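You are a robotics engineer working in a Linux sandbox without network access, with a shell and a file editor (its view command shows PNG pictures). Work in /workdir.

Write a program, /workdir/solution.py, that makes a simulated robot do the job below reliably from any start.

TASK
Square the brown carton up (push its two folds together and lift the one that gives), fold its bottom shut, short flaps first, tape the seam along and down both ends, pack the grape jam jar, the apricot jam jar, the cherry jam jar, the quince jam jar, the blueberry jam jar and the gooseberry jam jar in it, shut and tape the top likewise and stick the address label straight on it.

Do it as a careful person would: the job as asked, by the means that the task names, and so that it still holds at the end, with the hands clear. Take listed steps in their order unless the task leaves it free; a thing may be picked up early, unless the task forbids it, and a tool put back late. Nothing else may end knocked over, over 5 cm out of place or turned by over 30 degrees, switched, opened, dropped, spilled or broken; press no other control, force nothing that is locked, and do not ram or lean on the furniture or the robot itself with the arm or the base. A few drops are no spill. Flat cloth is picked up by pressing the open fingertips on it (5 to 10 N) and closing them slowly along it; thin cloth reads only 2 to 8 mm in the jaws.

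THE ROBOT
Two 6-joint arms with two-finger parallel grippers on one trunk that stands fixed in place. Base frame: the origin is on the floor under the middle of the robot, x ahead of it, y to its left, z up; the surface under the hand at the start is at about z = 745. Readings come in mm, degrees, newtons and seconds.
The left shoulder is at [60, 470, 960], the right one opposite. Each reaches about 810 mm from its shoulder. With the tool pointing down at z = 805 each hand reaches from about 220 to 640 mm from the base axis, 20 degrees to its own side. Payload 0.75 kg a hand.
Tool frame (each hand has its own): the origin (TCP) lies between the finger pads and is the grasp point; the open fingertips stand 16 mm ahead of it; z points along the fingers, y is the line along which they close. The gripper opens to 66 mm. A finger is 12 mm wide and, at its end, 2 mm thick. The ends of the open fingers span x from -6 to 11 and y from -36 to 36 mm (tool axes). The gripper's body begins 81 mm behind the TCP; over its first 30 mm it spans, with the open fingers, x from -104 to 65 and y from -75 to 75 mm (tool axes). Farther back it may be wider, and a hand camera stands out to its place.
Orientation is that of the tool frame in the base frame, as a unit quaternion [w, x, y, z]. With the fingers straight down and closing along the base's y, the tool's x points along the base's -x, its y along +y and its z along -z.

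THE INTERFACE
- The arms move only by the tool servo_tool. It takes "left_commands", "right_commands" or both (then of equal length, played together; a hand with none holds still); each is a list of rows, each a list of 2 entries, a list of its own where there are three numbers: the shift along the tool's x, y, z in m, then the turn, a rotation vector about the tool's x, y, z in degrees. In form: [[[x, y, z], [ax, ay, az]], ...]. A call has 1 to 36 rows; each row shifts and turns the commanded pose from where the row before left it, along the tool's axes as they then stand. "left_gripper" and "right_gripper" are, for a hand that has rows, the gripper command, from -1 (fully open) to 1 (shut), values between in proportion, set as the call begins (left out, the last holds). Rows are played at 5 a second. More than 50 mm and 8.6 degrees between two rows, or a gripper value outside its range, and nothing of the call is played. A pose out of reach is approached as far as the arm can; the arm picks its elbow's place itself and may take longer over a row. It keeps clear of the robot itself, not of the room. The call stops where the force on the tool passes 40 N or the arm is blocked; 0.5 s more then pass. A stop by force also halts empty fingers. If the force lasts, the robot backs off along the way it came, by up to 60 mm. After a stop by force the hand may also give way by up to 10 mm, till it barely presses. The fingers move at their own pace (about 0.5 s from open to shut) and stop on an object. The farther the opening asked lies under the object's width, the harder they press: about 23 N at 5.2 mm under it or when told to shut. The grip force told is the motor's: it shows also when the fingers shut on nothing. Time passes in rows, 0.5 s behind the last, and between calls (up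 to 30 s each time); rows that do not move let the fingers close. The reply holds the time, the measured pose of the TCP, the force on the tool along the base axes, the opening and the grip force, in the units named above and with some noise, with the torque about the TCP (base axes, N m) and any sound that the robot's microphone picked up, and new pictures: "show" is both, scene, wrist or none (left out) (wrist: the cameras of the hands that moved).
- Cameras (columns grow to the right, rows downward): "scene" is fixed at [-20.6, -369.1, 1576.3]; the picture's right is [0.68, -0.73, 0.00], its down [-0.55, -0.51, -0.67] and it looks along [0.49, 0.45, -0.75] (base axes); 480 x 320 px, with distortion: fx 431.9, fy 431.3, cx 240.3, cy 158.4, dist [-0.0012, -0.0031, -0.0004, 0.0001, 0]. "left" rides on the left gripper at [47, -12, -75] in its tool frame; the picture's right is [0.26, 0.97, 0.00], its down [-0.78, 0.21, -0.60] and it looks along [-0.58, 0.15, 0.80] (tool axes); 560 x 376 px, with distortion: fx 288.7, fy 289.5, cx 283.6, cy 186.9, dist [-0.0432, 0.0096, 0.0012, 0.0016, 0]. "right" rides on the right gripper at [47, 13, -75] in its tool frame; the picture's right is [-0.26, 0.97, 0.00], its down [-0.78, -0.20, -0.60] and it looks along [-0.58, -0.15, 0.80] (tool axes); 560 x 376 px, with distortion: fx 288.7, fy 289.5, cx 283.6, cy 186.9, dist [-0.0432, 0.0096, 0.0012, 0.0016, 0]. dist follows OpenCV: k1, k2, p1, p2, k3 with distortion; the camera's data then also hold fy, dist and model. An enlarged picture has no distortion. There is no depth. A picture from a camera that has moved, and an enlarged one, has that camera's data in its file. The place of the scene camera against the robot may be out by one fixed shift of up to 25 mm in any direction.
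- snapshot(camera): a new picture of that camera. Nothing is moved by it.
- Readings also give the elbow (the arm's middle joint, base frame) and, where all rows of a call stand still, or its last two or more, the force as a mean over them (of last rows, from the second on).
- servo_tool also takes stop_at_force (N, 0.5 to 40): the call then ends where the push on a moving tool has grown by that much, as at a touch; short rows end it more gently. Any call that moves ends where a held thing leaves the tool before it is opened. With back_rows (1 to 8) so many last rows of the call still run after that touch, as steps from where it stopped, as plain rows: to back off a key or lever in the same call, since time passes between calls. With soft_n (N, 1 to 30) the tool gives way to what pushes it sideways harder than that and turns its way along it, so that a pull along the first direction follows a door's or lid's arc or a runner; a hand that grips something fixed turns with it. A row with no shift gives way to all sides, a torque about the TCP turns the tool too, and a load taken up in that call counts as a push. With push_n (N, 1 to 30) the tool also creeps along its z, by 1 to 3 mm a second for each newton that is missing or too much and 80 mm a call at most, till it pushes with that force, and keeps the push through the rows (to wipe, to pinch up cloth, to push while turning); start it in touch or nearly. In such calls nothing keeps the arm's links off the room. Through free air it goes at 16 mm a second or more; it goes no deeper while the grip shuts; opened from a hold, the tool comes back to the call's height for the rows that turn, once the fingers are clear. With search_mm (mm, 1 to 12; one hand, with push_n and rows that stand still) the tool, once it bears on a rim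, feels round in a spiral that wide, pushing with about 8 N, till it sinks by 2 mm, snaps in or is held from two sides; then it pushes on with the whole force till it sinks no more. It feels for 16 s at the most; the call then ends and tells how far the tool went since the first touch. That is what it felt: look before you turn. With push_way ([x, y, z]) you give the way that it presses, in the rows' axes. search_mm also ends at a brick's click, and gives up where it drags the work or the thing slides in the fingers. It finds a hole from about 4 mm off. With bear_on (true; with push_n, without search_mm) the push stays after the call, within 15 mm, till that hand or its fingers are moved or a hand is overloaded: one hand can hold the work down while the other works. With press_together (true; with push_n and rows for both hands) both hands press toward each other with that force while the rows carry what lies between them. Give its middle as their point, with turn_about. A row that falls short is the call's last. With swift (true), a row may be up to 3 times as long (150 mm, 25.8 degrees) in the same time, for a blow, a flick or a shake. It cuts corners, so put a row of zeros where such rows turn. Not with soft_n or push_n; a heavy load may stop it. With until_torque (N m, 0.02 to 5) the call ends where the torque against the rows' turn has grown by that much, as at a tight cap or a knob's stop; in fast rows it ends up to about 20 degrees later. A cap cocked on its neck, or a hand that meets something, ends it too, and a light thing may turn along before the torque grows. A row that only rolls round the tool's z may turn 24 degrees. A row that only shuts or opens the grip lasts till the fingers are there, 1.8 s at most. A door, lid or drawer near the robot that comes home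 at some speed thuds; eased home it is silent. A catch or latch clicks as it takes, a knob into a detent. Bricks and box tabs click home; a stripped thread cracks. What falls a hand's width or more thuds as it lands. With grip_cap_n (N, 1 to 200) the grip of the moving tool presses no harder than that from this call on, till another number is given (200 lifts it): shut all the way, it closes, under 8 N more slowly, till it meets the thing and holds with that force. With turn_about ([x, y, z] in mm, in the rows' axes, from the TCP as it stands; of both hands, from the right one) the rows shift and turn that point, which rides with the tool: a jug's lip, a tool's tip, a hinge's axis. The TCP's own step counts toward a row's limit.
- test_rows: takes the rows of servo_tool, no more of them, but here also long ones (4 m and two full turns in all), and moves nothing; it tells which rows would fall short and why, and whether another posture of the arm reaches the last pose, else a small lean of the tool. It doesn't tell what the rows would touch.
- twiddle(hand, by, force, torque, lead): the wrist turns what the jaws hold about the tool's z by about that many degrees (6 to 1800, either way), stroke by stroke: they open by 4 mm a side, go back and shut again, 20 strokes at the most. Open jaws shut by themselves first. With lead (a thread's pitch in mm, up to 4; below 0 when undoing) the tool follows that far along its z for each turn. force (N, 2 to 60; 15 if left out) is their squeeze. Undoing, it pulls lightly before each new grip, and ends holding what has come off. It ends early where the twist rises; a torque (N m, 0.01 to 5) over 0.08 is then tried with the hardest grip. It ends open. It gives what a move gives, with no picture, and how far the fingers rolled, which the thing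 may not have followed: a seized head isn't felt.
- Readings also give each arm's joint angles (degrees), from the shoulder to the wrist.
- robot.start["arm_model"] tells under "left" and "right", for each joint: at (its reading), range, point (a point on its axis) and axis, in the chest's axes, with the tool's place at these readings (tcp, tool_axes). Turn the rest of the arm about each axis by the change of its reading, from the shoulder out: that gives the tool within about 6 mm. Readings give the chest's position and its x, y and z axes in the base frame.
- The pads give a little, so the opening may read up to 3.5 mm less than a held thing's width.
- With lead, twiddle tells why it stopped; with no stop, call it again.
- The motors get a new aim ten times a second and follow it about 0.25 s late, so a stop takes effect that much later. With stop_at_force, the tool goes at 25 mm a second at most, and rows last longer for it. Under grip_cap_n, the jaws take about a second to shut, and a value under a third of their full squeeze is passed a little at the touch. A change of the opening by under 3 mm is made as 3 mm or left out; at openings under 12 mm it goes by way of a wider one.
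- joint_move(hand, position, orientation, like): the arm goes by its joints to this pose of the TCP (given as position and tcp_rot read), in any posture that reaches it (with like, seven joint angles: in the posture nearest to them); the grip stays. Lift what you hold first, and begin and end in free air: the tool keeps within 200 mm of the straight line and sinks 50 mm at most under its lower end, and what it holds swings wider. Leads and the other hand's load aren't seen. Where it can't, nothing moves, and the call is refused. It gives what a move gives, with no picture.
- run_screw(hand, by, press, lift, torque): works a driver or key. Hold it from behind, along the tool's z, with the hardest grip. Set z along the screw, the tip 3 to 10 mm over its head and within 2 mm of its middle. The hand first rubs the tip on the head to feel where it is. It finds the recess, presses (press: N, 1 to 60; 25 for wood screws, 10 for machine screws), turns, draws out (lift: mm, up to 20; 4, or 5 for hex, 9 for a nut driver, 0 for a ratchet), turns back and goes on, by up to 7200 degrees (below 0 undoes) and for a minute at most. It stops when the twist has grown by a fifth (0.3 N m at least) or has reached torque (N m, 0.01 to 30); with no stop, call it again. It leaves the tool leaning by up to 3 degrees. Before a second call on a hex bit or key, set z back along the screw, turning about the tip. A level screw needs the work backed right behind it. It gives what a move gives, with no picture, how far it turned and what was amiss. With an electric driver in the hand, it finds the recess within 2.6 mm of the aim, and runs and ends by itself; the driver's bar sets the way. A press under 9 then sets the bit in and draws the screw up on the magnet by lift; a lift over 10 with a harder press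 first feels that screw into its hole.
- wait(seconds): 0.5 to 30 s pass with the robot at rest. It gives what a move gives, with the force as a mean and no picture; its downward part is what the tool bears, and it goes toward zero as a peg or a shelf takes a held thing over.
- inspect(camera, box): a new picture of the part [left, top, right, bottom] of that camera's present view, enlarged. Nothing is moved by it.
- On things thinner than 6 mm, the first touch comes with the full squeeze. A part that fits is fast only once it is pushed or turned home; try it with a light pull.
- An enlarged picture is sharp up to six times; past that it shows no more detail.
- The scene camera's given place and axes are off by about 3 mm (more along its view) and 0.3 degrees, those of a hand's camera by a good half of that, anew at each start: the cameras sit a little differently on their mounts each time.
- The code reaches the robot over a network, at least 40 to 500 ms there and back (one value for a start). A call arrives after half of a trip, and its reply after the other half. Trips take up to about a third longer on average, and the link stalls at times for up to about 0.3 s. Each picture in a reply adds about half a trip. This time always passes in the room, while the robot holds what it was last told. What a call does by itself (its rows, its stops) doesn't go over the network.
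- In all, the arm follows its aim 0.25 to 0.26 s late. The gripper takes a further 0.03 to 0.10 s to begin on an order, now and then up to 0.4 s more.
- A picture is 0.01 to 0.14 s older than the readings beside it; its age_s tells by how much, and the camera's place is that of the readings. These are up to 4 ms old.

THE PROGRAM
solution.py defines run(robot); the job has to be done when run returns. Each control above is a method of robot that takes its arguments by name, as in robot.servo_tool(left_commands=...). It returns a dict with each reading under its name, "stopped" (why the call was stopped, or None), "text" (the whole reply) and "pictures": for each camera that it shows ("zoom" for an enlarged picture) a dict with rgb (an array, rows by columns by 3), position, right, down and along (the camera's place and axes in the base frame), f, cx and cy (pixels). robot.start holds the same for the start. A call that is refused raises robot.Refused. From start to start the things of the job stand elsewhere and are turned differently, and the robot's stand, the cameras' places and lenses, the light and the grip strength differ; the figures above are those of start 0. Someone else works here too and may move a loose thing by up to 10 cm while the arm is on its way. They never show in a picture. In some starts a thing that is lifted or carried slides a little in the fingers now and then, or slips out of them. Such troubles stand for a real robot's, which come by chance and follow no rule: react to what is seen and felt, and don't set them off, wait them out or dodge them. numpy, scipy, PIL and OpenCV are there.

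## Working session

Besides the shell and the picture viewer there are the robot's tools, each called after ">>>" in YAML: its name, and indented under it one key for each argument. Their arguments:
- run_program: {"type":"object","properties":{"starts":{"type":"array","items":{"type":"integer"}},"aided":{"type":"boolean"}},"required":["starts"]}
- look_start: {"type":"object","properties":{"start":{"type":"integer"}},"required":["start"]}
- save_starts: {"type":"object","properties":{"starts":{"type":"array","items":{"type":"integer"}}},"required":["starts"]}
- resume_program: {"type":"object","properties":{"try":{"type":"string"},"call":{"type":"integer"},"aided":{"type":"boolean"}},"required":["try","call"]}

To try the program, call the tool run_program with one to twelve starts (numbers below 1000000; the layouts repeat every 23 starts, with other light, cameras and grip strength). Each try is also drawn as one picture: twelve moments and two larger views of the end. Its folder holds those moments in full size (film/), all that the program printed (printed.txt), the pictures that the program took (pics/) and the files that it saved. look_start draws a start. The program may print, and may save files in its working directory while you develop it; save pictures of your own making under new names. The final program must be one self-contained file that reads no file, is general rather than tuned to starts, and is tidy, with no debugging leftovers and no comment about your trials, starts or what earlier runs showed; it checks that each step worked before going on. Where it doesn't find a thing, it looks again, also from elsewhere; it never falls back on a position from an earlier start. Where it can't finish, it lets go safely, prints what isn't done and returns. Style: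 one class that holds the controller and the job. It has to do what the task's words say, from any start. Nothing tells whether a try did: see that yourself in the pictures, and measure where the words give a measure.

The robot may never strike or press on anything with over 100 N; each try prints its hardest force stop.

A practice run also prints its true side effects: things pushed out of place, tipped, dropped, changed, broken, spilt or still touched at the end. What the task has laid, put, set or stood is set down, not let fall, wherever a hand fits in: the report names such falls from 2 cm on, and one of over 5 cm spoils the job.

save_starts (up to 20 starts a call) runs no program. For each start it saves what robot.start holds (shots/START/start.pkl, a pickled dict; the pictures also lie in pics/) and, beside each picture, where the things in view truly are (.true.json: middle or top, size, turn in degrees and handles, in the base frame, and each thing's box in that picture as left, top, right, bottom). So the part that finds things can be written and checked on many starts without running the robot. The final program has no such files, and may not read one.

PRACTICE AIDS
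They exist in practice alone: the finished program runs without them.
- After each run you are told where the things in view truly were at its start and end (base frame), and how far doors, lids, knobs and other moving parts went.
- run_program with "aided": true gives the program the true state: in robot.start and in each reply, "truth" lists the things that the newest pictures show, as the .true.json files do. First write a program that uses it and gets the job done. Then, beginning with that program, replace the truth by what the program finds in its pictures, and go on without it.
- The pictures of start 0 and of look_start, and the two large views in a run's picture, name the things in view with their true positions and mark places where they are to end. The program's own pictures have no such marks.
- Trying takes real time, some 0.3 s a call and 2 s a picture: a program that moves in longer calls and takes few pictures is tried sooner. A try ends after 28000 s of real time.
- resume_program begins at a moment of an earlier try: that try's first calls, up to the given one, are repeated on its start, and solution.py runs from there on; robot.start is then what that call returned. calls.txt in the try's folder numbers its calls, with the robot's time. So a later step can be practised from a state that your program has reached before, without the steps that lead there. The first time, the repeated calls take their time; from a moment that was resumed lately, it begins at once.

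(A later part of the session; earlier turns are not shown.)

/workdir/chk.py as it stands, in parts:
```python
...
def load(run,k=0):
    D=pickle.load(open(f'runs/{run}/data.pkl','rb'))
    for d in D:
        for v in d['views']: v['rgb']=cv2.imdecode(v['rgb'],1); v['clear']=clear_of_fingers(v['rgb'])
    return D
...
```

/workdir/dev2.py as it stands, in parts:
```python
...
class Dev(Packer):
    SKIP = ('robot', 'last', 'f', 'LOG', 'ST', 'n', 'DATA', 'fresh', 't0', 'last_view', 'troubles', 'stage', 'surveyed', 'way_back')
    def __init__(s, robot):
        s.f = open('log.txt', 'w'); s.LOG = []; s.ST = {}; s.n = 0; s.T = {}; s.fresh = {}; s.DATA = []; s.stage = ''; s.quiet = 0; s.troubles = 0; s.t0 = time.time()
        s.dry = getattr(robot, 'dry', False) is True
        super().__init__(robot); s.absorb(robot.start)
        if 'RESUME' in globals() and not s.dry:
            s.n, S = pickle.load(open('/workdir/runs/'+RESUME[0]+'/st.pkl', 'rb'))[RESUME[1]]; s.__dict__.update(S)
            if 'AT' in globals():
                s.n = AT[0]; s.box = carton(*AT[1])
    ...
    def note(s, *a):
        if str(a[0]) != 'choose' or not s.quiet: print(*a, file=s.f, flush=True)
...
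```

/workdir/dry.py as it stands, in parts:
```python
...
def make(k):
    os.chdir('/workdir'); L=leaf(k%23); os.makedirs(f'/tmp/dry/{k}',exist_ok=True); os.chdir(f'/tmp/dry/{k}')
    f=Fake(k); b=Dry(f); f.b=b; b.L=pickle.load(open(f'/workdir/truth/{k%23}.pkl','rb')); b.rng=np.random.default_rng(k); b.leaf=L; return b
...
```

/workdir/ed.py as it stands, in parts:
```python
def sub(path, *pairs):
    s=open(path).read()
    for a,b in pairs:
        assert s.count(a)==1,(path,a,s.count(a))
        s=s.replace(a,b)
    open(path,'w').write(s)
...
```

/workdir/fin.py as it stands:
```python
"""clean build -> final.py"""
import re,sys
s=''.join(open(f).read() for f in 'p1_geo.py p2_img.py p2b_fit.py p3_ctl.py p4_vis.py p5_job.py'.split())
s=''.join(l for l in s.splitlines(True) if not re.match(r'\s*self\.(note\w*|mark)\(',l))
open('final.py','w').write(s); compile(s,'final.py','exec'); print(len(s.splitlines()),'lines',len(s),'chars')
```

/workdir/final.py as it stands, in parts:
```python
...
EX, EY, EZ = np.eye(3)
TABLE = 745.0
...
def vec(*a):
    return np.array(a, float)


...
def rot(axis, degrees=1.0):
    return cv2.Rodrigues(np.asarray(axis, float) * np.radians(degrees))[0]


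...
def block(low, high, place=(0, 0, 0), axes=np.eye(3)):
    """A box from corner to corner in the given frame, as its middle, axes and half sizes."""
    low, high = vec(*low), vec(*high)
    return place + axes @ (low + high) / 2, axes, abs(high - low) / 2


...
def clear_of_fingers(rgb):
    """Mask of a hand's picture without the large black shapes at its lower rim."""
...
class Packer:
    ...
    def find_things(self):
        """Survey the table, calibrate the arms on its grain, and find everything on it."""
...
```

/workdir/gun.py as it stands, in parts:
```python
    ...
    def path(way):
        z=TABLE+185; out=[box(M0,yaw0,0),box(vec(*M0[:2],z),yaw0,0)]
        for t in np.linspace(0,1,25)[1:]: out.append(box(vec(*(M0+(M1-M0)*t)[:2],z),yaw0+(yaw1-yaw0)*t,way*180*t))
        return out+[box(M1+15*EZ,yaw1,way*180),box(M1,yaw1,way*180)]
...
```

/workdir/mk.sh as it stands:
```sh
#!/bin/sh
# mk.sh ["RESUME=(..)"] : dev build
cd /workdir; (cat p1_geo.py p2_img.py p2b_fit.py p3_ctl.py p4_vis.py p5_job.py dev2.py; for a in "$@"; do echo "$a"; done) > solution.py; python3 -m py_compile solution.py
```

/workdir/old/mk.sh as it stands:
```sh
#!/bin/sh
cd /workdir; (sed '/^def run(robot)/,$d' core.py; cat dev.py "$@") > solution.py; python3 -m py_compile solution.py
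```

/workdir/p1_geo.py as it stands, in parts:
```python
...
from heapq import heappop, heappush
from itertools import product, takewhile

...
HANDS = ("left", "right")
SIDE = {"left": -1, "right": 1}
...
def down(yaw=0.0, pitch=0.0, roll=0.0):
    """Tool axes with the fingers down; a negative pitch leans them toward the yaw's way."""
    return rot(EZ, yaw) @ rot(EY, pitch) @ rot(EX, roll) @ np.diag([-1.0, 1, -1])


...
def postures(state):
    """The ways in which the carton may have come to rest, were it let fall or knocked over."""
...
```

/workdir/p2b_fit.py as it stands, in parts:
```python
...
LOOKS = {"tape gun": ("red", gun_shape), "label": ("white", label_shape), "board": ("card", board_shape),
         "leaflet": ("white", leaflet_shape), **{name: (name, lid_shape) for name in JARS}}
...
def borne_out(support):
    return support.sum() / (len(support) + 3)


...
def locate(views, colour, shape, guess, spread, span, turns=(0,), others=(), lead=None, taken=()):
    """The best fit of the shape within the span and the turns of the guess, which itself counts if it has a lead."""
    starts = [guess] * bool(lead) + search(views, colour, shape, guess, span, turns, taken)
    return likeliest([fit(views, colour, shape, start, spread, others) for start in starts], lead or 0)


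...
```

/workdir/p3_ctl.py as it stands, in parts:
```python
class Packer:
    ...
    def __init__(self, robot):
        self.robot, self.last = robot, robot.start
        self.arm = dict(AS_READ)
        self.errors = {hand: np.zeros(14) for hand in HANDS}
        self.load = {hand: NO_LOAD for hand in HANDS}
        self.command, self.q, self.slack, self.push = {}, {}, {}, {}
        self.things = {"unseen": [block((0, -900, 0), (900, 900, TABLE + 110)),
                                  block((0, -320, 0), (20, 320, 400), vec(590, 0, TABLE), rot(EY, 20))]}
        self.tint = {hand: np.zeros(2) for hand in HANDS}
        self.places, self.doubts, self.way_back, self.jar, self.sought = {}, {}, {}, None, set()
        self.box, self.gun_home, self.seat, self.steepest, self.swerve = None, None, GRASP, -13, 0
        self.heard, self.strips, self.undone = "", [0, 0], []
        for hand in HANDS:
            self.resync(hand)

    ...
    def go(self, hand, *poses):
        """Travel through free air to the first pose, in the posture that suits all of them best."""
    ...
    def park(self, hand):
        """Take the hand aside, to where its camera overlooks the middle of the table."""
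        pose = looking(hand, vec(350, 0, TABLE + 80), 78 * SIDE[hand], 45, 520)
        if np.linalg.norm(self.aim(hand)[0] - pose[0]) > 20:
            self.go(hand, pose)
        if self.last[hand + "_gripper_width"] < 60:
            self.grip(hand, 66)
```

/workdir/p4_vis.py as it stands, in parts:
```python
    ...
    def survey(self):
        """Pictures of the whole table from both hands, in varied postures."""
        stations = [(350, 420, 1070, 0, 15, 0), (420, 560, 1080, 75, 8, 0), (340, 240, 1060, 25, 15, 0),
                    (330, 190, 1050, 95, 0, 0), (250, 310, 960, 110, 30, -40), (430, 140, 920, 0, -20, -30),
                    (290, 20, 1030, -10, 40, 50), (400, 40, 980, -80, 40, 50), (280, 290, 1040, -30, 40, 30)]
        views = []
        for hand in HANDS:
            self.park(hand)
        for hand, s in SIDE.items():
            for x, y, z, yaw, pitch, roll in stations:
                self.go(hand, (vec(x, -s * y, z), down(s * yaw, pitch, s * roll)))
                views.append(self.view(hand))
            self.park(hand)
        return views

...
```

```bash
cd /workdir && python3 - <<'EOF'
from ed import sub
sub('p4_vis.py',
('''        """Pictures of the whole table from both hands, in varied postures."""
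''','''        """Pictures of the whole table from both hands, in varied postures, and turned otherwise each time."""
'''),
("""        views = []
        for hand in HANDS:
            self.park(hand)
        for hand, s in SIDE.items():""","""        views, turn = [], next(self.survey_turns)
        for hand in HANDS:
            self.park(hand)
        for hand, s in SIDE.items():"""),
("down(s * yaw, pitch, s * roll)","down(s * (yaw + turn), pitch, s * roll)"))
sub('p3_ctl.py',("""        self.tint = {hand: np.zeros(2) for hand in HANDS}
""","""        self.tint, self.survey_turns = {hand: np.zeros(2) for hand in HANDS}, cycle((0, 12, -12))
"""))
sub('p1_geo.py',("from itertools import product, takewhile","from itertools import cycle, product, takewhile"))
sub('dev2.py',("SKIP = ('robot',","SKIP = ('survey_turns', 'robot',"))
EOF
sed -n 965,995p p5_job.py; cat dry.py | head -60
cat > /tmp/sight.py <<'EOF'
import sys,pickle,glob,os
os.environ['OMP_NUM_THREADS']='1'; os.environ['OPENBLAS_NUM_THREADS']='1'
sys.path[:0]=['/tmp','/workdir']
import numpy as np, cv2
cv2.setNumThreads(1)
from multiprocessing import Pool
import old_sol, new_sol
from surv import U
def job(f):
    D=U(open(f,'rb')).load(); out=[]; n=0
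    for d in D:
        if d['kind']=='sight' and d['name'] in new_sol.JARS and d['by']=='find':
            v=d['views'][0]; v['rgb']=cv2.imdecode(v['rgb'],1); v['clear']=new_sol.clear_of_fingers(v['rgb']); n+=1
            taken=[np.mean([b[0] for b in d['things'][j]],0) for j in new_sol.JARS if j!=d['name'] and j in d['things']]
            for off,span in (((0,0,0),110),((60,-50,0),110),((0,0,0),220)):
                R=[m.locate([v],*m.LOOKS[d['name']],d['found']+off,(10,10,6),span,(0,),lead=1,taken=taken) for m in (old_sol,new_sol)]
                if np.linalg.norm(R[0][0]-R[1][0])>3: out.append((d['name'],off[0],span,[(int(np.linalg.norm(r[0]-d['found'])),round(float(new_sol.borne_out(r[1])),2)) for r in R]))
    return f,n,out
if __name__=='__main__':
    fs=sorted(glob.glob('/workdir/runs/140_*/data.pkl')+glob.glob('/workdir/runs/136_*/data.pkl')+glob.glob('/workdir/runs/129_*/data.pkl'))
    with Pool(2) as p:
        for f,n,o in p.imap(job,fs): print(f.split('/')[3],n,o,flush=True)
EOF
timeout 550 python3 /tmp/sight.py
```

```text
        self.move("left", wipe(10, -1), step=8)
        self.grip("right", 14)
        self.move("right", lay(-55, 22), lay(-85, 35), step=5)
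        self.shift("right", 60 * EZ - 80 * EY)
        self.move("left", wipe(-50, -1), step=8)
        self.shift("left", 100 * EZ, push=0 * EZ)

    def on_label(self, along, height):
        """A point over the line on the carton's top along which the label is to lie."""
        M, u, v = self.upright()
        return M + along * u - 25 * v + (HINGE[0] + BOARD / 2 + height) * EZ

    def labelled(self):
        """Does the label lie on the carton's top?"""
        middle = self.on_label(0, 0)
        place, support = locate([self.view(hand) for hand in HANDS], "white", partial(label_shape, height=middle[2]),
                                vec(*middle[:2], self.box[2]), (10, 10, 6), 48, range(-30, 31, 6))
        self.note_label(place, support)
        if borne_out(support) > 0.4 and abs(place[2] - self.box[2]) > 10:
            self.undone.append("getting the label straight")
        return borne_out(support) > 0.4

    def label(self):
        if not self.labelled():
            self.stick_label()
            self.find_carton()
            if not self.labelled():
                raise RuntimeError("the label isn't on the carton")

    # ------------------------------------------------------------------ the job

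"""kinematic dry run of the dev build on layouts"""
import pickle,os,sys,time,numpy as np
os.environ['OMP_NUM_THREADS']='1'
sys.path.insert(0,'/workdir')
from solution import *
import solution as S
class Fake:
    dry=True
    class Refused(Exception): pass
    def __init__(s,k): s.start=pickle.load(open(f'/workdir/shots/0/start.pkl','rb')); s.r=dict(s.start); s.b=None
    def reply(s,**a):
        b=s.b; st=[f.name for f in traceback.extract_stack()]
        for h in HANDS:
            p,R=fk(AS_READ[h],b.q[h]); x,y,z,w=Rotation.from_matrix(R).as_quat()
            s.r.update({h+'_position':p,h+'_tcp_rot':[w,x,y,z],h+'_joint angles':np.insert(b.q[h],2,0)})
            if h+'_gripper' in a: s.r[h+'_gripper_width']=max(33*(1-a[h+'_gripper']),3 if 'pinch' in st else 48 if 'grip_jar' in st else 20 if 'take_gun' in st else 3)
        return dict(s.r,stopped=None,text='',pictures={},heard='ripsnap')
    def __getattr__(s,k): return s.reply
class Dry(Dev):
    def find_things(s):
        T=s.L; r=s.rng; off=r.normal(0,3,2); N=lambda c: vec(*c[:2])+off
        for n in JARS: s.put(n,vec(*N(T[n]['centre']),LID_LEVEL))
        g=T['red tape gun']; s.put('tape gun',vec(*N(g['handles'][0]),g['yaw']))
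        g=T['address label']; s.put('label',vec(*N(g['centre']),g['yaw']+90))
        g=T['jam jar board']; s.put('board',vec(*N(g['centre']),g['yaw']+90))
        s.put('leaflet',s.leaf); s.things.pop('unseen')
        s.box=true_state(T,carton(400,0,T['brown carton']['yaw'],90,2))[0]; s.box[:2]+=off; s.box[5:]=0; s.note('FLAT',s.box[:5])
        for h in HANDS: s.park(h)
    def find(s,hand,name,yaw,aside=(0,0,0),least=0,**o): s.look(hand,vec(*s.places[name][:2],TABLE+60)+aside,yaw,**o)
    def find_jar(s,n): return vec(*s.places[n][:2],0,LID_LEVEL-5,0)
    def find_carton(s,*g,hands=HANDS,thorough=0):
        if g:
            by=sys._getframe(1).f_code.co_name; sd={'open_up':(10,8,5),'carry':(6,6,3),'slide':(4,2,1)}.get(by,(2,2,1))
            s.box=g[0].copy(); s.box[:3]+=s.rng.normal(0,1,3)*sd
        for h in hands: s.park(h)
        s.note('  BOX',fmt(s.box))
    def confirm(s,*h,**k): return s.box
    def confirm_thing(s,h,n): return s.places[n]
    def see_gun(s): pass
    def taped(s):
        M,u,v=s.upright()
        for hand in HANDS: end=SIDE[hand]*u; s.look(hand,M+50*EZ+80*end,yaw_of(-end)-30*SIDE[hand],(45,55),(280,240)); s.park(hand)
        return True
    def labelled(s): s.lab=getattr(s,'lab',0)+1; return s.lab>1
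    def aided(s): return False
    def mark(s,n): pass
    def bear(s,*a,**k): return np.zeros(3)
def leaf(k):
    if not os.path.exists(f'/workdir/truth/leaf{k}.pkl'):
        import vt; V,T=vt.surv(k); x,sup=locate(V[::2],'white',leaflet_shape,vec(630,0,0),(20,20,8),120,range(-24,25,6)); pickle.dump(x,open(f'/workdir/truth/leaf{k}.pkl','wb'))
    return pickle.load(open(f'/workdir/truth/leaf{k}.pkl','rb'))
def make(k):
    os.chdir('/workdir'); L=leaf(k%23); os.makedirs(f'/tmp/dry/{k}',exist_ok=True); os.chdir(f'/tmp/dry/{k}')
    f=Fake(k); b=Dry(f); f.b=b; b.L=pickle.load(open(f'/workdir/truth/{k%23}.pkl','rb')); b.rng=np.random.default_rng(k); b.leaf=L; return b
def one(k):
    t=time.time(); b=make(k); sys.stdout=open('/dev/null','w')
    try: b.work(); o='end'
    except Exception as e: o='' if 'until' in repr(e) else f'FAIL {b.stage}: {e!r} '+'/'.join(f'{x.name}:{x.lineno}' for x in traceback.extract_tb(e.__traceback__)[-3:])
    log=open('log.txt').read().split('\n'); out=[]
    for l in log:
129_start233 7 []
129_start234 6 []
129_start235 0 []
129_start237 6 [('apricot', 60, 110, [(47, 0.28), (3, 0.51)])]
129_start239 6 []
129_start241 7 []
129_start242 6 []
129_start243 7 []
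129_start244 6 []
129_start248 6 []
129_start249 7 []
129_start251 8 [('apricot', 60, 110, [(2, 0.4), (40, 0.42)])]
136_start253 6 [('apricot', 60, 110, [(55, 0.27), (145, 0.46)])]
136_start254 7 []
136_start255 6 [('apricot', 60, 110, [(53, 0.3), (0, 0.53)])]
136_start258 9 []
136_start259 8 []
136_start261 6 []
136_start263 7 []
136_start268 6 [('apricot', 60, 110, [(163, 0.29), (137, 0.36)])]
136_start269 0 []
136_start270 7 [('apricot', 60, 110, [(45, 0.39), (0, 0.44)])]
136_start273 6 [('apricot', 60, 110, [(43, 0.28), (0, 0.52)]), ('blueberry', 60, 110, [(47, 0.23), (3, 0.4)]), ('gooseberry', 60, 110, [(47, 0.26), (2, 0.38)])]
136_start275 6 [('apricot', 60, 110, [(44, 0.33), (0, 0.54)])]
140_start278 6 [('apricot', 60, 110, [(53, 0.32), (0, 0.55)])]
140_start279 6 []
140_start280 6 []
140_start281 7 [('blueberry', 60, 110, [(48, 0.25), (0, 0.53)])]
140_start282 6 []
140_start284 7 []
140_start285 6 []
140_start287 8 [('apricot', 60, 110, [(46, 0.16), (0, 0.5)]), ('blueberry', 60, 110, [(47, 0.33), (0, 0.51)])]
140_start291 7 []
140_start292 6 []
140_start294 6 []
140_start297 7 [('apricot', 60, 110, [(84, 0.46), (1, 0.64)])]
```

```bash
cd /workdir && cat > /tmp/test.py <<'EOF'
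def TEST(b):
    for k in range(3):
        b.things = {"unseen": [block((0, -900, 0), (900, 900, TABLE + 110)), block((0, -320, 0), (20, 320, 400), vec(590, 0, TABLE), rot(EY, 20))]}
        b.box = None
        b.note('== survey', k)
        b.find_things()
EOF
./mk.sh "MAXTROUBLE=3" "$(cat /tmp/test.py)"
```

```text
(no output)
```

>>> run_program:
  starts: [305,261]
  aided: true

```text
start 305: the program ran to its end; ended at 114 s after 64 calls; force stops 0; side effects: none; picture: runs/156_start305/film.png
truly, at the start (base frame, mm): brown carton middle [362.0, 123.0, 747.0], turned -70.0 degrees; grape jam jar middle [487.0, 352.0, 783.0], turned 67.0 degrees; brown carton inside top [323.0, 109.0, 818.0], turned -70.0 degrees; apricot jam jar middle [533.0, 429.0, 783.0], turned 45.0 degrees; cherry jam jar middle [411.0, 397.0, 783.0], turned 79.0 degrees; quince jam jar middle [457.0, 474.0, 783.0], turned 54.0 degrees; blueberry jam jar middle [336.0, 442.0, 783.0], turned 59.0 degrees; gooseberry jam jar middle [382.0, 519.0, 783.0], turned 71.0 degrees; address label middle [466.0, -175.0, 820.0], turned -91.0 degrees; brown carton front bottom flap middle [283.0, 95.0, 747.0], turned to 0.0 degrees (shut 90.0, open 0.0); brown carton left bottom flap middle [277.0, 125.0, 753.0], turned to 0.0 degrees (shut 90.0, open 0.0); brown carton back bottom flap middle [330.0, -37.0, 756.0], turned to 0.0 degrees (shut 90.0, open 0.0); brown carton left wall middle [352.0, 152.0, 753.0], turned to 2.0 degrees (shut 90.0, open 0.0); brown carton back wall middle [409.0, -9.0, 756.0], turned to 178.0 degrees (shut 90.0, open 0.0); brown carton left top flap middle [427.0, 178.0, 753.0], turned to 0.0 degrees (shut 90.0, open 0.0); brown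 carton front top flap middle [441.0, 151.0, 747.0], turned to 0.0 degrees (shut 90.0, open 0.0)
truly, at the end (base frame, mm): brown carton middle [362.0, 123.0, 747.0], turned -70.0 degrees; grape jam jar middle [487.0, 352.0, 783.0], turned 67.0 degrees; brown carton inside top [323.0, 109.0, 818.0], turned -70.0 degrees; apricot jam jar middle [533.0, 429.0, 783.0], turned 45.0 degrees; cherry jam jar middle [411.0, 397.0, 783.0], turned 79.0 degrees; quince jam jar middle [457.0, 474.0, 783.0], turned 54.0 degrees; blueberry jam jar middle [336.0, 442.0, 783.0], turned 59.0 degrees; gooseberry jam jar middle [382.0, 519.0, 783.0], turned 71.0 degrees; address label middle [466.0, -175.0, 820.0], turned -91.0 degrees; brown carton back bottom flap middle [330.0, -37.0, 756.0], turned to 0.0 degrees (shut 90.0, open 0.0); brown carton front bottom flap middle [283.0, 95.0, 747.0], turned to 0.0 degrees (shut 90.0, open 0.0); brown carton left bottom flap middle [277.0, 125.0, 753.0], turned to 0.0 degrees (shut 90.0, open 0.0); brown carton right bottom flap middle [344.0, -64.0, 749.0], turned to -0.0 degrees (shut 90.0, open 0.0); brown carton back wall middle [409.0, -9.0, 756.0], turned to 178.0 degrees (shut 90.0, open 0.0); brown carton left wall middle [352.0, 152.0, 753.0], turned to 2.0 degrees (shut 90.0, open 0.0); brown carton back top flap middle [488.0, 20.0, 756.0], turned to 0.0 degrees (shut 90.0, open 0.0)
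truly, parts that move: brown carton front bottom flap turns from 90 (shut) to 0 (open) degrees: 0 at the start, 0 to 0 on the way, 0 at the end; brown carton left bottom flap turns from 90 (shut) to 0 (open) degrees: 0 at the start, 0 to 0 on the way, 0 at the end; brown carton back bottom flap turns from 90 (shut) to 0 (open) degrees: 0 at the start, 0 to 0 on the way, 0 at the end; brown carton left wall turns from 90 (shut) to 0 (open) degrees: 2 at the start, 2 to 2 on the way, 2 at the end; brown carton back wall turns from 90 (shut) to 0 (open) degrees: 178 at the start, 178 to 178 on the way, 178 at the end; brown carton left top flap turns from 90 (shut) to 0 (open) degrees: 0 at the start, 0 to 0 on the way, 0 at the end; brown carton front top flap turns from 90 (shut) to 0 (open) degrees: 0 at the start, 0 to 0 on the way, 0 at the end; brown carton back top flap turns from 90 (shut) to 0 (open) degrees: 0 at the start, 0 to 0 on the way, 0 at the end
EXC  RuntimeError("the left hand can't reach its place")

start 261: the program ran to its end; ended at 114 s after 64 calls; force stops 0; side effects: none; picture: runs/156_start261/film.png
truly, at the start (base frame, mm): grape jam jar middle [435.0, 336.0, 783.0], turned 14.0 degrees; brown carton inside top [320.0, 14.0, 818.0], turned -2.0 degrees; apricot jam jar middle [524.0, 345.0, 783.0], turned -8.0 degrees; cherry jam jar middle [425.0, 423.0, 783.0], turned 26.0 degrees; quince jam jar middle [515.0, 433.0, 783.0], turned 1.0 degrees; blueberry jam jar middle [416.0, 511.0, 783.0], turned 6.0 degrees; gooseberry jam jar middle [505.0, 520.0, 783.0], turned 18.0 degrees; address label middle [421.0, -208.0, 820.0], turned -81.0 degrees; brown carton left bottom flap middle [289.0, -23.0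, 753.0], turned to 0.0 degrees (shut 90.0, open 0.0); brown carton front bottom flap middle [319.0, -28.0, 747.0], turned to 0.0 degrees (shut 90.0, open 0.0); brown carton left wall middle [291.0, 57.0, 753.0], turned to 2.0 degrees (shut 90.0, open 0.0); brown carton back bottom flap middle [459.0, -32.0, 756.0], turned to 0.0 degrees (shut 90.0, open 0.0); brown carton back wall middle [461.0, 52.0, 756.0], turned to 178.0 degrees (shut 90.0, open 0.0); brown carton left top flap middle [294.0, 137.0, 753.0], turned to 0.0 degrees (shut 90.0, open 0.0); brown carton front top flap middle [324.0, 140.0, 747.0], turned to 0.0 degrees (shut 90.0, open 0.0); brown carton back top flap middle [464.0, 136.0, 756.0], turned to 0.0 degrees (shut 90.0, open 0.0)
truly, at the end (base frame, mm): grape jam jar middle [435.0, 336.0, 783.0], turned 14.0 degrees; brown carton inside top [320.0, 14.0, 818.0], turned -2.0 degrees; apricot jam jar middle [524.0, 345.0, 783.0], turned -8.0 degrees; cherry jam jar middle [425.0, 423.0, 783.0], turned 26.0 degrees; quince jam jar middle [515.0, 433.0, 783.0], turned 1.0 degrees; blueberry jam jar middle [416.0, 511.0, 783.0], turned 6.0 degrees; gooseberry jam jar middle [505.0, 520.0, 783.0], turned 18.0 degrees; address label middle [421.0, -208.0, 820.0], turned -81.0 degrees; brown carton left wall middle [291.0, 57.0, 753.0], turned to 2.0 degrees (shut 90.0, open 0.0); brown carton left bottom flap middle [289.0, -23.0, 753.0], turned to 0.0 degrees (shut 90.0, open 0.0); brown carton front bottom flap middle [319.0, -28.0, 747.0], turned to 0.0 degrees (shut 90.0, open 0.0); brown carton left top flap middle [294.0, 137.0, 753.0], turned to 0.0 degrees (shut 90.0, open 0.0); brown carton front top flap middle [324.0, 140.0, 747.0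], turned to 0.0 degrees (shut 90.0, open 0.0); brown carton back wall middle [461.0, 52.0, 756.0], turned to 178.0 degrees (shut 90.0, open 0.0); brown carton back bottom flap middle [459.0, -32.0, 756.0], turned to 0.0 degrees (shut 90.0, open 0.0); brown carton back top flap middle [464.0, 136.0, 756.0], turned to 0.0 degrees (shut 90.0, open 0.0)
truly, parts that move: brown carton left bottom flap turns from 90 (shut) to 0 (open) degrees: 0 at the start, 0 to 0 on the way, 0 at the end; brown carton front bottom flap turns from 90 (shut) to 0 (open) degrees: 0 at the start, 0 to 0 on the way, 0 at the end; brown carton left wall turns from 90 (shut) to 0 (open) degrees: 2 at the start, 2 to 2 on the way, 2 at the end; brown carton back bottom flap turns from 90 (shut) to 0 (open) degrees: 0 at the start, 0 to 0 on the way, 0 at the end; brown carton back wall turns from 90 (shut) to 0 (open) degrees: 178 at the start, 178 to 178 on the way, 178 at the end; brown carton left top flap turns from 90 (shut) to 0 (open) degrees: 0 at the start, 0 to 0 on the way, 0 at the end; brown carton front top flap turns from 90 (shut) to 0 (open) degrees: 0 at the start, 0 to 0 on the way, 0 at the end; brown carton back top flap turns from 90 (shut) to 0 (open) degrees: 0 at the start, 0 to 0 on the way, 0 at the end
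EXC  RuntimeError("the left hand can't reach its place")
```

```bash
cd /workdir && grep -E "^\.[0-9]+ " runs/156_start305/log.txt | tail -4 | cut -c1-120; grep -n "def go\b" -A32 p3_ctl.py; cat > /tmp/st.py <<'EOF'
import sys; sys.path.insert(0,'/workdir'); sys.argv=['x']
from dry import *
stations = [(350, 420, 1070, 0, 15, 0), (420, 560, 1080, 75, 8, 0), (340, 240, 1060, 25, 15, 0),
            (330, 190, 1050, 95, 0, 0), (250, 310, 960, 110, 30, -40), (430, 140, 920, 0, -20, -30),
            (290, 20, 1030, -10, 40, 50), (400, 40, 980, -80, 40, 50), (280, 290, 1040, -30, 40, 30)]
for turn in (0,6,12,18,-6,-12,-18):
    b=make(0); o=''
    for h in HANDS: b.park(h)
    for hand,s in SIDE.items():
        for x,y,z,yaw,pitch,roll in stations:
            try: b.go(hand,(vec(x,-s*y,z),down(s*(yaw+turn),pitch,s*roll))); o+='+'
            except RuntimeError as e: o+='-'
        b.park(hand); o+=' '
    print(turn,o,flush=True)
EOF
python3 /tmp/st.py
```

```text
.58 s survey:1324 |l [252 309 961] e[1.6 -0.5 1 ] F[3 -6 0] w66 g0
.60 s survey:1324 |l [428 140 925] e[-1.5 -0.3 5 ] F[-7 10 0] w66 g0
.62 s survey:1324 |l [289 18 1097] e[-0.8 -2 -3.5] F[9 -9 2] w66 g0
.63 s survey:1324 |l [289 20 1039] e[-1.1 -0.5 8.8] F[0 -1 4] w66 g0
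280:    def go(self, hand, *poses):
281-        """Travel through free air to the first pose, in the posture that suits all of them best."""
282-        value, angles = self.suits(hand, poses, [])
283-        if value < -10 or self.room(hand, angles[0], self.other_arm(hand)) < -8:
284-            raise RuntimeError(f"the {hand} hand can't reach its place")
285-        legs = self.route(hand, angles[0])
286-        while legs:
287-            if self.glide(hand, legs[0]) or self.swing(hand, legs[0]):
288-                legs.pop(0)
289-            elif abs(legs[0] - self.q[hand]).max() > 8:
290-                halts = [self.q[hand] + share * (legs[0] - self.q[hand]) for share in (0.5, 0.35, 0.65)]
291-                legs.insert(0, best(halts, lambda q: abs(q[4]))[0])
292-            else:
293-                self.move(hand, fk(self.arm[hand], legs.pop(0)))
294-
295-    def go_both(self, makers, keys):
296-        for hand in HANDS:
297-            self.go(hand, *[makers[hand](*key) for key in keys])
298-
299-    def park(self, hand):
300-        """Take the hand aside, to where its camera overlooks the middle of the table."""
301-        pose = looking(hand, vec(350, 0, TABLE + 80), 78 * SIDE[hand], 45, 520)
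302-        if np.linalg.norm(self.aim(hand)[0] - pose[0]) > 20:
303-            self.go(hand, pose)
304-        if self.last[hand + "_gripper_width"] < 60:
305-            self.grip(hand, 66)
0 +++++++++ +++++++++ 
6 +++++++++ +++++++++ 
12 +++++++-+ +++++++-+ 
18 +++++++++ +++++++++ 
-6 +++++++++ +++++++++ 
-12 +++++++++ +++++++++ 
-18 +++++++++ +++++++++ 
```

```bash
cd /workdir && sed -i 's/cycle((0, 12, -12))/cycle((0, -18, -9))/' p3_ctl.py && ./mk.sh "MAXTROUBLE=3" "$(cat /tmp/test.py)"
```

```text
(no output)
```

>>> run_program:
  starts: [305,261]
  aided: true

```text
start 305: the program ran to its end; ended at 272 s after 139 calls; force stops 0; side effects: none; picture: runs/157_start305/film.png
truly, at the start (base frame, mm): brown carton middle [362.0, 123.0, 747.0], turned -70.0 degrees; grape jam jar middle [487.0, 352.0, 783.0], turned 67.0 degrees; brown carton inside top [323.0, 109.0, 818.0], turned -70.0 degrees; apricot jam jar middle [533.0, 429.0, 783.0], turned 45.0 degrees; cherry jam jar middle [411.0, 397.0, 783.0], turned 79.0 degrees; quince jam jar middle [457.0, 474.0, 783.0], turned 54.0 degrees; blueberry jam jar middle [336.0, 442.0, 783.0], turned 59.0 degrees; gooseberry jam jar middle [382.0, 519.0, 783.0], turned 71.0 degrees; address label middle [466.0, -175.0, 820.0], turned -91.0 degrees; brown carton front bottom flap middle [283.0, 95.0, 747.0], turned to 0.0 degrees (shut 90.0, open 0.0); brown carton left bottom flap middle [277.0, 125.0, 753.0], turned to 0.0 degrees (shut 90.0, open 0.0); brown carton back bottom flap middle [330.0, -37.0, 756.0], turned to 0.0 degrees (shut 90.0, open 0.0); brown carton left wall middle [352.0, 152.0, 753.0], turned to 2.0 degrees (shut 90.0, open 0.0); brown carton back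 wall middle [409.0, -9.0, 756.0], turned to 178.0 degrees (shut 90.0, open 0.0); brown carton left top flap middle [427.0, 178.0, 753.0], turned to 0.0 degrees (shut 90.0, open 0.0); brown carton front top flap middle [441.0, 151.0, 747.0], turned to 0.0 degrees (shut 90.0, open 0.0)
truly, at the end (base frame, mm): brown carton middle [362.0, 123.0, 747.0], turned -70.0 degrees; grape jam jar middle [487.0, 352.0, 783.0], turned 67.0 degrees; brown carton inside top [323.0, 109.0, 818.0], turned -70.0 degrees; apricot jam jar middle [533.0, 429.0, 783.0], turned 45.0 degrees; cherry jam jar middle [411.0, 397.0, 783.0], turned 79.0 degrees; quince jam jar middle [457.0, 474.0, 783.0], turned 54.0 degrees; blueberry jam jar middle [336.0, 442.0, 783.0], turned 59.0 degrees; gooseberry jam jar middle [382.0, 519.0, 783.0], turned 71.0 degrees; address label middle [466.0, -175.0, 820.0], turned -91.0 degrees; red tape gun middle [400.0, -322.0, 774.0], turned 0.0 degrees; brown carton left wall middle [352.0, 152.0, 753.0], turned to 2.0 degrees (shut 90.0, open 0.0); brown carton left bottom flap middle [277.0, 125.0, 753.0], turned to 0.0 degrees (shut 90.0, open 0.0); label feeder middle [492.0, -175.0, 782.0], turned -91.0 degrees; brown carton left top flap middle [427.0, 178.0, 753.0], turned to 0.0 degrees (shut 90.0, open 0.0); jam jar board middle [434.0, 436.0, 750.0], turned 59.0 degrees; brown carton front bottom flap middle [283.0, 95.0, 747.0], turned to 0.0 degrees (shut 90.0, open 0.0)
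truly, parts that move: brown carton front bottom flap turns from 90 (shut) to 0 (open) degrees: 0 at the start, 0 to 0 on the way, 0 at the end; brown carton left bottom flap turns from 90 (shut) to 0 (open) degrees: 0 at the start, 0 to 0 on the way, 0 at the end; brown carton back bottom flap turns from 90 (shut) to 0 (open) degrees: 0 at the start, 0 to 0 on the way, 0 at the end; brown carton left wall turns from 90 (shut) to 0 (open) degrees: 2 at the start, 2 to 2 on the way, 2 at the end; brown carton back wall turns from 90 (shut) to 0 (open) degrees: 178 at the start, 178 to 178 on the way, 178 at the end; brown carton left top flap turns from 90 (shut) to 0 (open) degrees: 0 at the start, 0 to 0 on the way, 0 at the end; brown carton front top flap turns from 90 (shut) to 0 (open) degrees: 0 at the start, 0 to 0 on the way, 0 at the end; brown carton back top flap turns from 90 (shut) to 0 (open) degrees: 0 at the start, 0 to 0 on the way, 0 at the end

start 261: the program ran to its end; ended at 276 s after 139 calls; force stops 0; side effects: none; picture: runs/157_start261/film.png
truly, at the start (base frame, mm): grape jam jar middle [435.0, 336.0, 783.0], turned 14.0 degrees; brown carton inside top [320.0, 14.0, 818.0], turned -2.0 degrees; apricot jam jar middle [524.0, 345.0, 783.0], turned -8.0 degrees; cherry jam jar middle [425.0, 423.0, 783.0], turned 26.0 degrees; quince jam jar middle [515.0, 433.0, 783.0], turned 1.0 degrees; blueberry jam jar middle [416.0, 511.0, 783.0], turned 6.0 degrees; gooseberry jam jar middle [505.0, 520.0, 783.0], turned 18.0 degrees; address label middle [421.0, -208.0, 820.0], turned -81.0 degrees; brown carton left bottom flap middle [289.0, -23.0, 753.0], turned to 0.0 degrees (shut 90.0, open 0.0); brown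 carton front bottom flap middle [319.0, -28.0, 747.0], turned to 0.0 degrees (shut 90.0, open 0.0); brown carton left wall middle [291.0, 57.0, 753.0], turned to 2.0 degrees (shut 90.0, open 0.0); brown carton back bottom flap middle [459.0, -32.0, 756.0], turned to 0.0 degrees (shut 90.0, open 0.0); brown carton back wall middle [461.0, 52.0, 756.0], turned to 178.0 degrees (shut 90.0, open 0.0); brown carton left top flap middle [294.0, 137.0, 753.0], turned to 0.0 degrees (shut 90.0, open 0.0); brown carton front top flap middle [324.0, 140.0, 747.0], turned to 0.0 degrees (shut 90.0, open 0.0); brown carton back top flap middle [464.0, 136.0, 756.0], turned to 0.0 degrees (shut 90.0, open 0.0)
truly, at the end (base frame, mm): grape jam jar middle [435.0, 336.0, 783.0], turned 14.0 degrees; brown carton inside top [320.0, 14.0, 818.0], turned -2.0 degrees; apricot jam jar middle [524.0, 345.0, 783.0], turned -8.0 degrees; cherry jam jar middle [425.0, 423.0, 783.0], turned 26.0 degrees; quince jam jar middle [515.0, 433.0, 783.0], turned 1.0 degrees; blueberry jam jar middle [416.0, 511.0, 783.0], turned 6.0 degrees; gooseberry jam jar middle [505.0, 520.0, 783.0], turned 18.0 degrees; address label middle [421.0, -208.0, 820.0], turned -81.0 degrees; label feeder middle [447.0, -204.0, 782.0], turned -81.0 degrees; red tape gun middle [380.0, -428.0, 774.0], turned -20.0 degrees; brown carton left top flap middle [294.0, 137.0, 753.0], turned to 0.0 degrees (shut 90.0, open 0.0); brown carton front top flap middle [324.0, 140.0, 747.0], turned to 0.0 degrees (shut 90.0, open 0.0); brown carton back top flap middle [464.0, 136.0, 756.0], turned to 0.0 degrees (shut 90.0, open 0.0); jam jar board middle [470.0, 428.0, 750.0], turned 6.0 degrees; brown carton left wall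 middle [291.0, 57.0, 753.0], turned to 2.0 degrees (shut 90.0, open 0.0)
truly, parts that move: brown carton left bottom flap turns from 90 (shut) to 0 (open) degrees: 0 at the start, 0 to 0 on the way, 0 at the end; brown carton front bottom flap turns from 90 (shut) to 0 (open) degrees: 0 at the start, 0 to 0 on the way, 0 at the end; brown carton left wall turns from 90 (shut) to 0 (open) degrees: 2 at the start, 2 to 2 on the way, 2 at the end; brown carton back bottom flap turns from 90 (shut) to 0 (open) degrees: 0 at the start, 0 to 0 on the way, 0 at the end; brown carton back wall turns from 90 (shut) to 0 (open) degrees: 178 at the start, 178 to 178 on the way, 178 at the end; brown carton left top flap turns from 90 (shut) to 0 (open) degrees: 0 at the start, 0 to 0 on the way, 0 at the end; brown carton front top flap turns from 90 (shut) to 0 (open) degrees: 0 at the start, 0 to 0 on the way, 0 at the end; brown carton back top flap turns from 90 (shut) to 0 (open) degrees: 0 at the start, 0 to 0 on the way, 0 at the end
```

```bash
cd /workdir && for s in 305 261; do grep -E "==|apricot|BOX|calib|EXC|END|tape gun|label" runs/157_start$s/log.txt | cut -c1-110; done
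```

```text
== survey 0
calibrated 2336 1.99 [[-1.19, 0.62, 0.24, 2.87, -1.78, -0.19, -0.37, -0.14, 0.66, -0.21, -0.16, 0.0, 0.52, -0.
.see sight_all apricot 532 430 812 0.56/95 err -1 1 0
.see sight_all tape gun 305 -338 -0 0.78/220 err -2 1 -0
.see sight_all label 465 -177 -1 0.84/184 err -1 -2 0
calibrated 2336 0.6 [[-0.56, 0.59, -0.16, 2.99, -1.68, -0.12, 0.14, 0.41, -0.25, -0.17, -0.05, -0.0, 0.12, -0.
.see sight_all apricot 537 425 812 0.79/95 err 4 -4 0
.see sight_all tape gun 306 -338 -0 0.84/222 err -1 1 -0
.see sight_all label 466 -175 -1 0.93/186 err -0 -0 0
  BOX 386 54 y-71.3 r90 k3.3 [0 0 0 0|0 0 0 0] 0.85/192 err 1 -3 -1 -0 1 0 0 0 0
== survey 1
calibrated 2244 1.61 [[-0.94, 0.87, 0.07, 2.81, -1.71, -0.18, -0.06, 0.16, 0.3, -0.1, -0.15, -0.0, 0.45, -0.02
.see sight_all apricot 531 428 812 0.56/164 err -2 -1 0
.see sight_all tape gun 304 -338 -0 0.76/240 err -3 1 -0
.see sight_all label 463 -176 -0 0.79/173 err -3 -1 1
calibrated 2244 0.55 [[-0.61, 0.49, -0.12, 2.95, -1.67, -0.09, 0.48, 0.14, -0.07, -0.18, -0.09, -0.0, 0.1, -0.
.see sight_all apricot 538 426 812 0.77/167 err 5 -3 0
.see sight_all tape gun 306 -338 -0 0.83/241 err -1 1 -0
.see sight_all label 466 -175 -1 0.93/173 err 0 -0 -0
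  BOX 387 55 y-71.1 r90 k2.9 [0 0 0 0|0 0 0 0] 0.85/236 err 1 -2 -1 -0 1 0 0 0 0
== survey 2
calibrated 2510 1.63 [[-0.88, 0.81, 0.14, 2.84, -1.77, -0.14, -0.24, 0.07, 0.45, -0.14, -0.13, -0.0, 0.46, -0.
.see sight_all apricot 534 422 812 0.42/118 err 1 -7 0
.see sight_all tape gun 304 -337 -0 0.74/217 err -3 2 -0
.see sight_all label 463 -176 -1 0.74/182 err -3 -1 0
calibrated 2510 0.57 [[-0.62, 0.57, -0.16, 2.97, -1.64, -0.1, 0.76, 0.2, -0.34, -0.2, -0.12, -0.0, 0.1, -0.39]
.see sight_all apricot 537 426 812 0.71/110 err 4 -3 0
.see sight_all tape gun 307 -338 0 0.85/218 err 0 1 0
.see sight_all label 466 -175 -1 0.94/183 err 0 -0 -0
  BOX 387 55 y-70.9 r90 k3.2 [0 0 0 0|0 0 0 0] 0.89/235 err 1 -2 -0 -0 1 0 0 0 0
END t246 calls 139 real 283 cpu 76
== survey 0
calibrated 1767 1.23 [[1.32, 0.53, 0.23, -3.78, -1.33, -0.78, -2.59, 1.01, 2.08, -0.06, -0.12, 0.0, 0.36, 0.2]
.see sight_all apricot 520 345 812 0.52/131 err -4 -0 0
.see sight_all tape gun 285 -413 -19 0.74/153 err -1 0 1
.see sight_all label 418 -211 10 0.74/166 err -3 -3 1
calibrated 1767 0.42 [[1.34, 0.1, 0.08, -3.69, -1.05, -0.85, -2.06, 1.46, -0.09, -0.07, -0.12, -0.0, 0.13, -0.
.see sight_all apricot 525 346 812 0.77/139 err 1 1 0
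.see sight_all tape gun 287 -414 -19 0.84/154 err 1 -1 1
.see sight_all label 421 -209 9 0.94/170 err 0 -1 0
  BOX 392 53 y-1.1 r90 k-0.1 [0 0 0 0|0 0 0 0] 0.73/280 err 0 -1 1 -0 -2 0 0 0 0
== survey 1
calibrated 1925 1.44 [[1.26, 0.72, 0.26, -3.84, -1.32, -0.8, -2.11, 1.01, 1.46, -0.06, -0.13, -0.0, 0.36, 0.23
.see sight_all apricot 518 345 812 0.59/185 err -6 -0 0
.see sight_all tape gun 286 -412 -20 0.75/214 err -0 1 0
.see sight_all label 419 -209 10 0.78/185 err -2 -1 1
calibrated 1925 0.41 [[1.31, 0.08, 0.13, -3.69, -1.05, -0.86, -2.16, 1.5, 0.02, -0.07, -0.12, -0.0, 0.08, -0.0
.see sight_all apricot 525 346 812 0.83/182 err 1 1 0
.see sight_all tape gun 287 -415 -19 0.85/216 err 1 -2 1
.see sight_all label 422 -209 9 0.94/189 err 1 -1 0
  BOX 388 53 y-1.0 r90 k-0.1 [0 0 0 0|0 0 0 0] 0.63/281 err -3 -1 1 0 -2 0 0 0 0
== survey 2
calibrated 2287 1.32 [[1.24, 0.64, 0.24, -3.79, -1.33, -0.76, -2.43, 0.94, 2.18, -0.06, -0.16, -0.0, 0.38, 0.2
.see sight_all apricot 518 344 812 0.59/167 err -6 -1 0
.see sight_all tape gun 286 -413 -19 0.75/189 err 0 -0 1
.see sight_all label 418 -210 10 0.74/186 err -3 -2 1
calibrated 2287 0.42 [[1.32, 0.12, 0.06, -3.67, -1.03, -0.86, -2.18, 1.63, 0.27, -0.07, -0.14, -0.0, 0.11, -0.
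.see sight_all apricot 525 346 812 0.80/174 err 1 1 0
.see sight_all tape gun 288 -415 -19 0.85/192 err 2 -2 1
.see sight_all label 421 -209 9 0.94/189 err 0 -1 0
  BOX 389 52 y-1.0 r90 k-0.2 [0 0 0 0|0 0 0 0] 0.66/280 err -2 -1 1 0 -2 0 0 0 0
END t250 calls 139 real 292 cpu 77
```

```bash
cd /workdir && python3 fin.py && cp final.py solution.py && mkdir -p bak/157 && cp p*.py dev2.py final.py bak/157/ && sed -n '/def taped/,/def tape_end/p' p5_job.py; cat t62.py; ls runs/154_start299/pics | grep png | wc -l;  ls runs/154_start299/pics | grep png | tail -30 | tr '\n' ' '
```

```text
2510 lines 127473 chars
    def taped(self):
        """Look at the shut carton from both ends: does tape run along the seam and down them?"""
        M, u, v = self.upright()
        top, seams, walls = M + (HINGE[0] + BOARD / 2) * EZ, [], []

        def covered(points):
            pixels = project(view, points[:, None] + vec(-50, -42, 42, 50, -10, 0, 10)[:, None] * v)
            yellow = sample(likeness(view, "card"), pixels)[..., 3]
            return np.median(yellow[:, 4:], 1) - np.median(yellow[:, :4], 1) > 0.15

        for hand in HANDS:
            end = SIDE[hand] * u
            view = self.look(hand, top + 80 * end, yaw_of(-end) - 30 * SIDE[hand], (45, 55), (280, 240))
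            self.park(hand)
            seams.append(covered(top + np.arange(-88, 89, 8)[:, None] * u))
            walls.append(covered(top + (LONG + BOARD) * end - np.arange(10, 31, 5)[:, None] * EZ).mean())
            self.note_views("taped", [view])
        self.note("  tape", np.any(seams, 0).mean(), walls)
        return np.any(seams, 0).mean() > 0.9 and min(walls) > 0.7

    def close_end(self, empty):
        """Shut the upper flaps and tape them; a strip that falls short gets another over it, up to three."""
        while not (self.strips[empty] and is_shut(self.box) and self.taped()):
            self.find_carton(self.box, *[changed(self.box, upper=SPRUNG)] * bool(is_shut(self.box)))
            if self.strips[empty] >= 3:
                if not is_shut(self.box):
                    raise RuntimeError("the tape doesn't hold the flaps")
                self.undone.append("taping down both ends")
                return
            self.centre(not empty)
            self.shut_flaps(empty)
            self.mark("shut%d" % empty)
            self.tape_end(empty)

    def tape_end(self, empty):
from chk import *; from mont import mont
ims=[]
for run in sys.argv[1:]:
    D=load(run)
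    for d in [d for d in D if d['kind']=='taped'][-4:]:
        v=d['views'][0]; M=carton_pose(d['box'])[0]; c=project(v,M+30*EZ).astype(int)
        im=cv2.copyMakeBorder(v['rgb'][...,::-1],200,200,200,200,0)[c[1]+200-100:c[1]+200+110,c[0]+200-125:c[0]+200+125][::-1,::-1]
        im=cv2.resize(im,None,fx=1.3,fy=1.3,interpolation=cv2.INTER_CUBIC); cv2.putText(im,run[4:]+' '+v['hand'],(3,16),0,0.5,(255,255,0),2); ims.append(im)
mont(ims,4,1,'v/m.png')
147
559_left.png 560_right.png 569_left.png 570_right.png 573_left.png 574_right.png 584_left.png 585_right.png 589_left.png 590_right.png 622_right.png 624_right.png 627_right.png 632_right.png 637_right.png 673_right.png 677_right.png 686_left.png 687_right.png 689_left.png 693_right.png 695_left.png 696_right.png 698_right.png 702_right.png 707_left.png 724_left.png 725_right.png 726_left.png 727_right.png 
```

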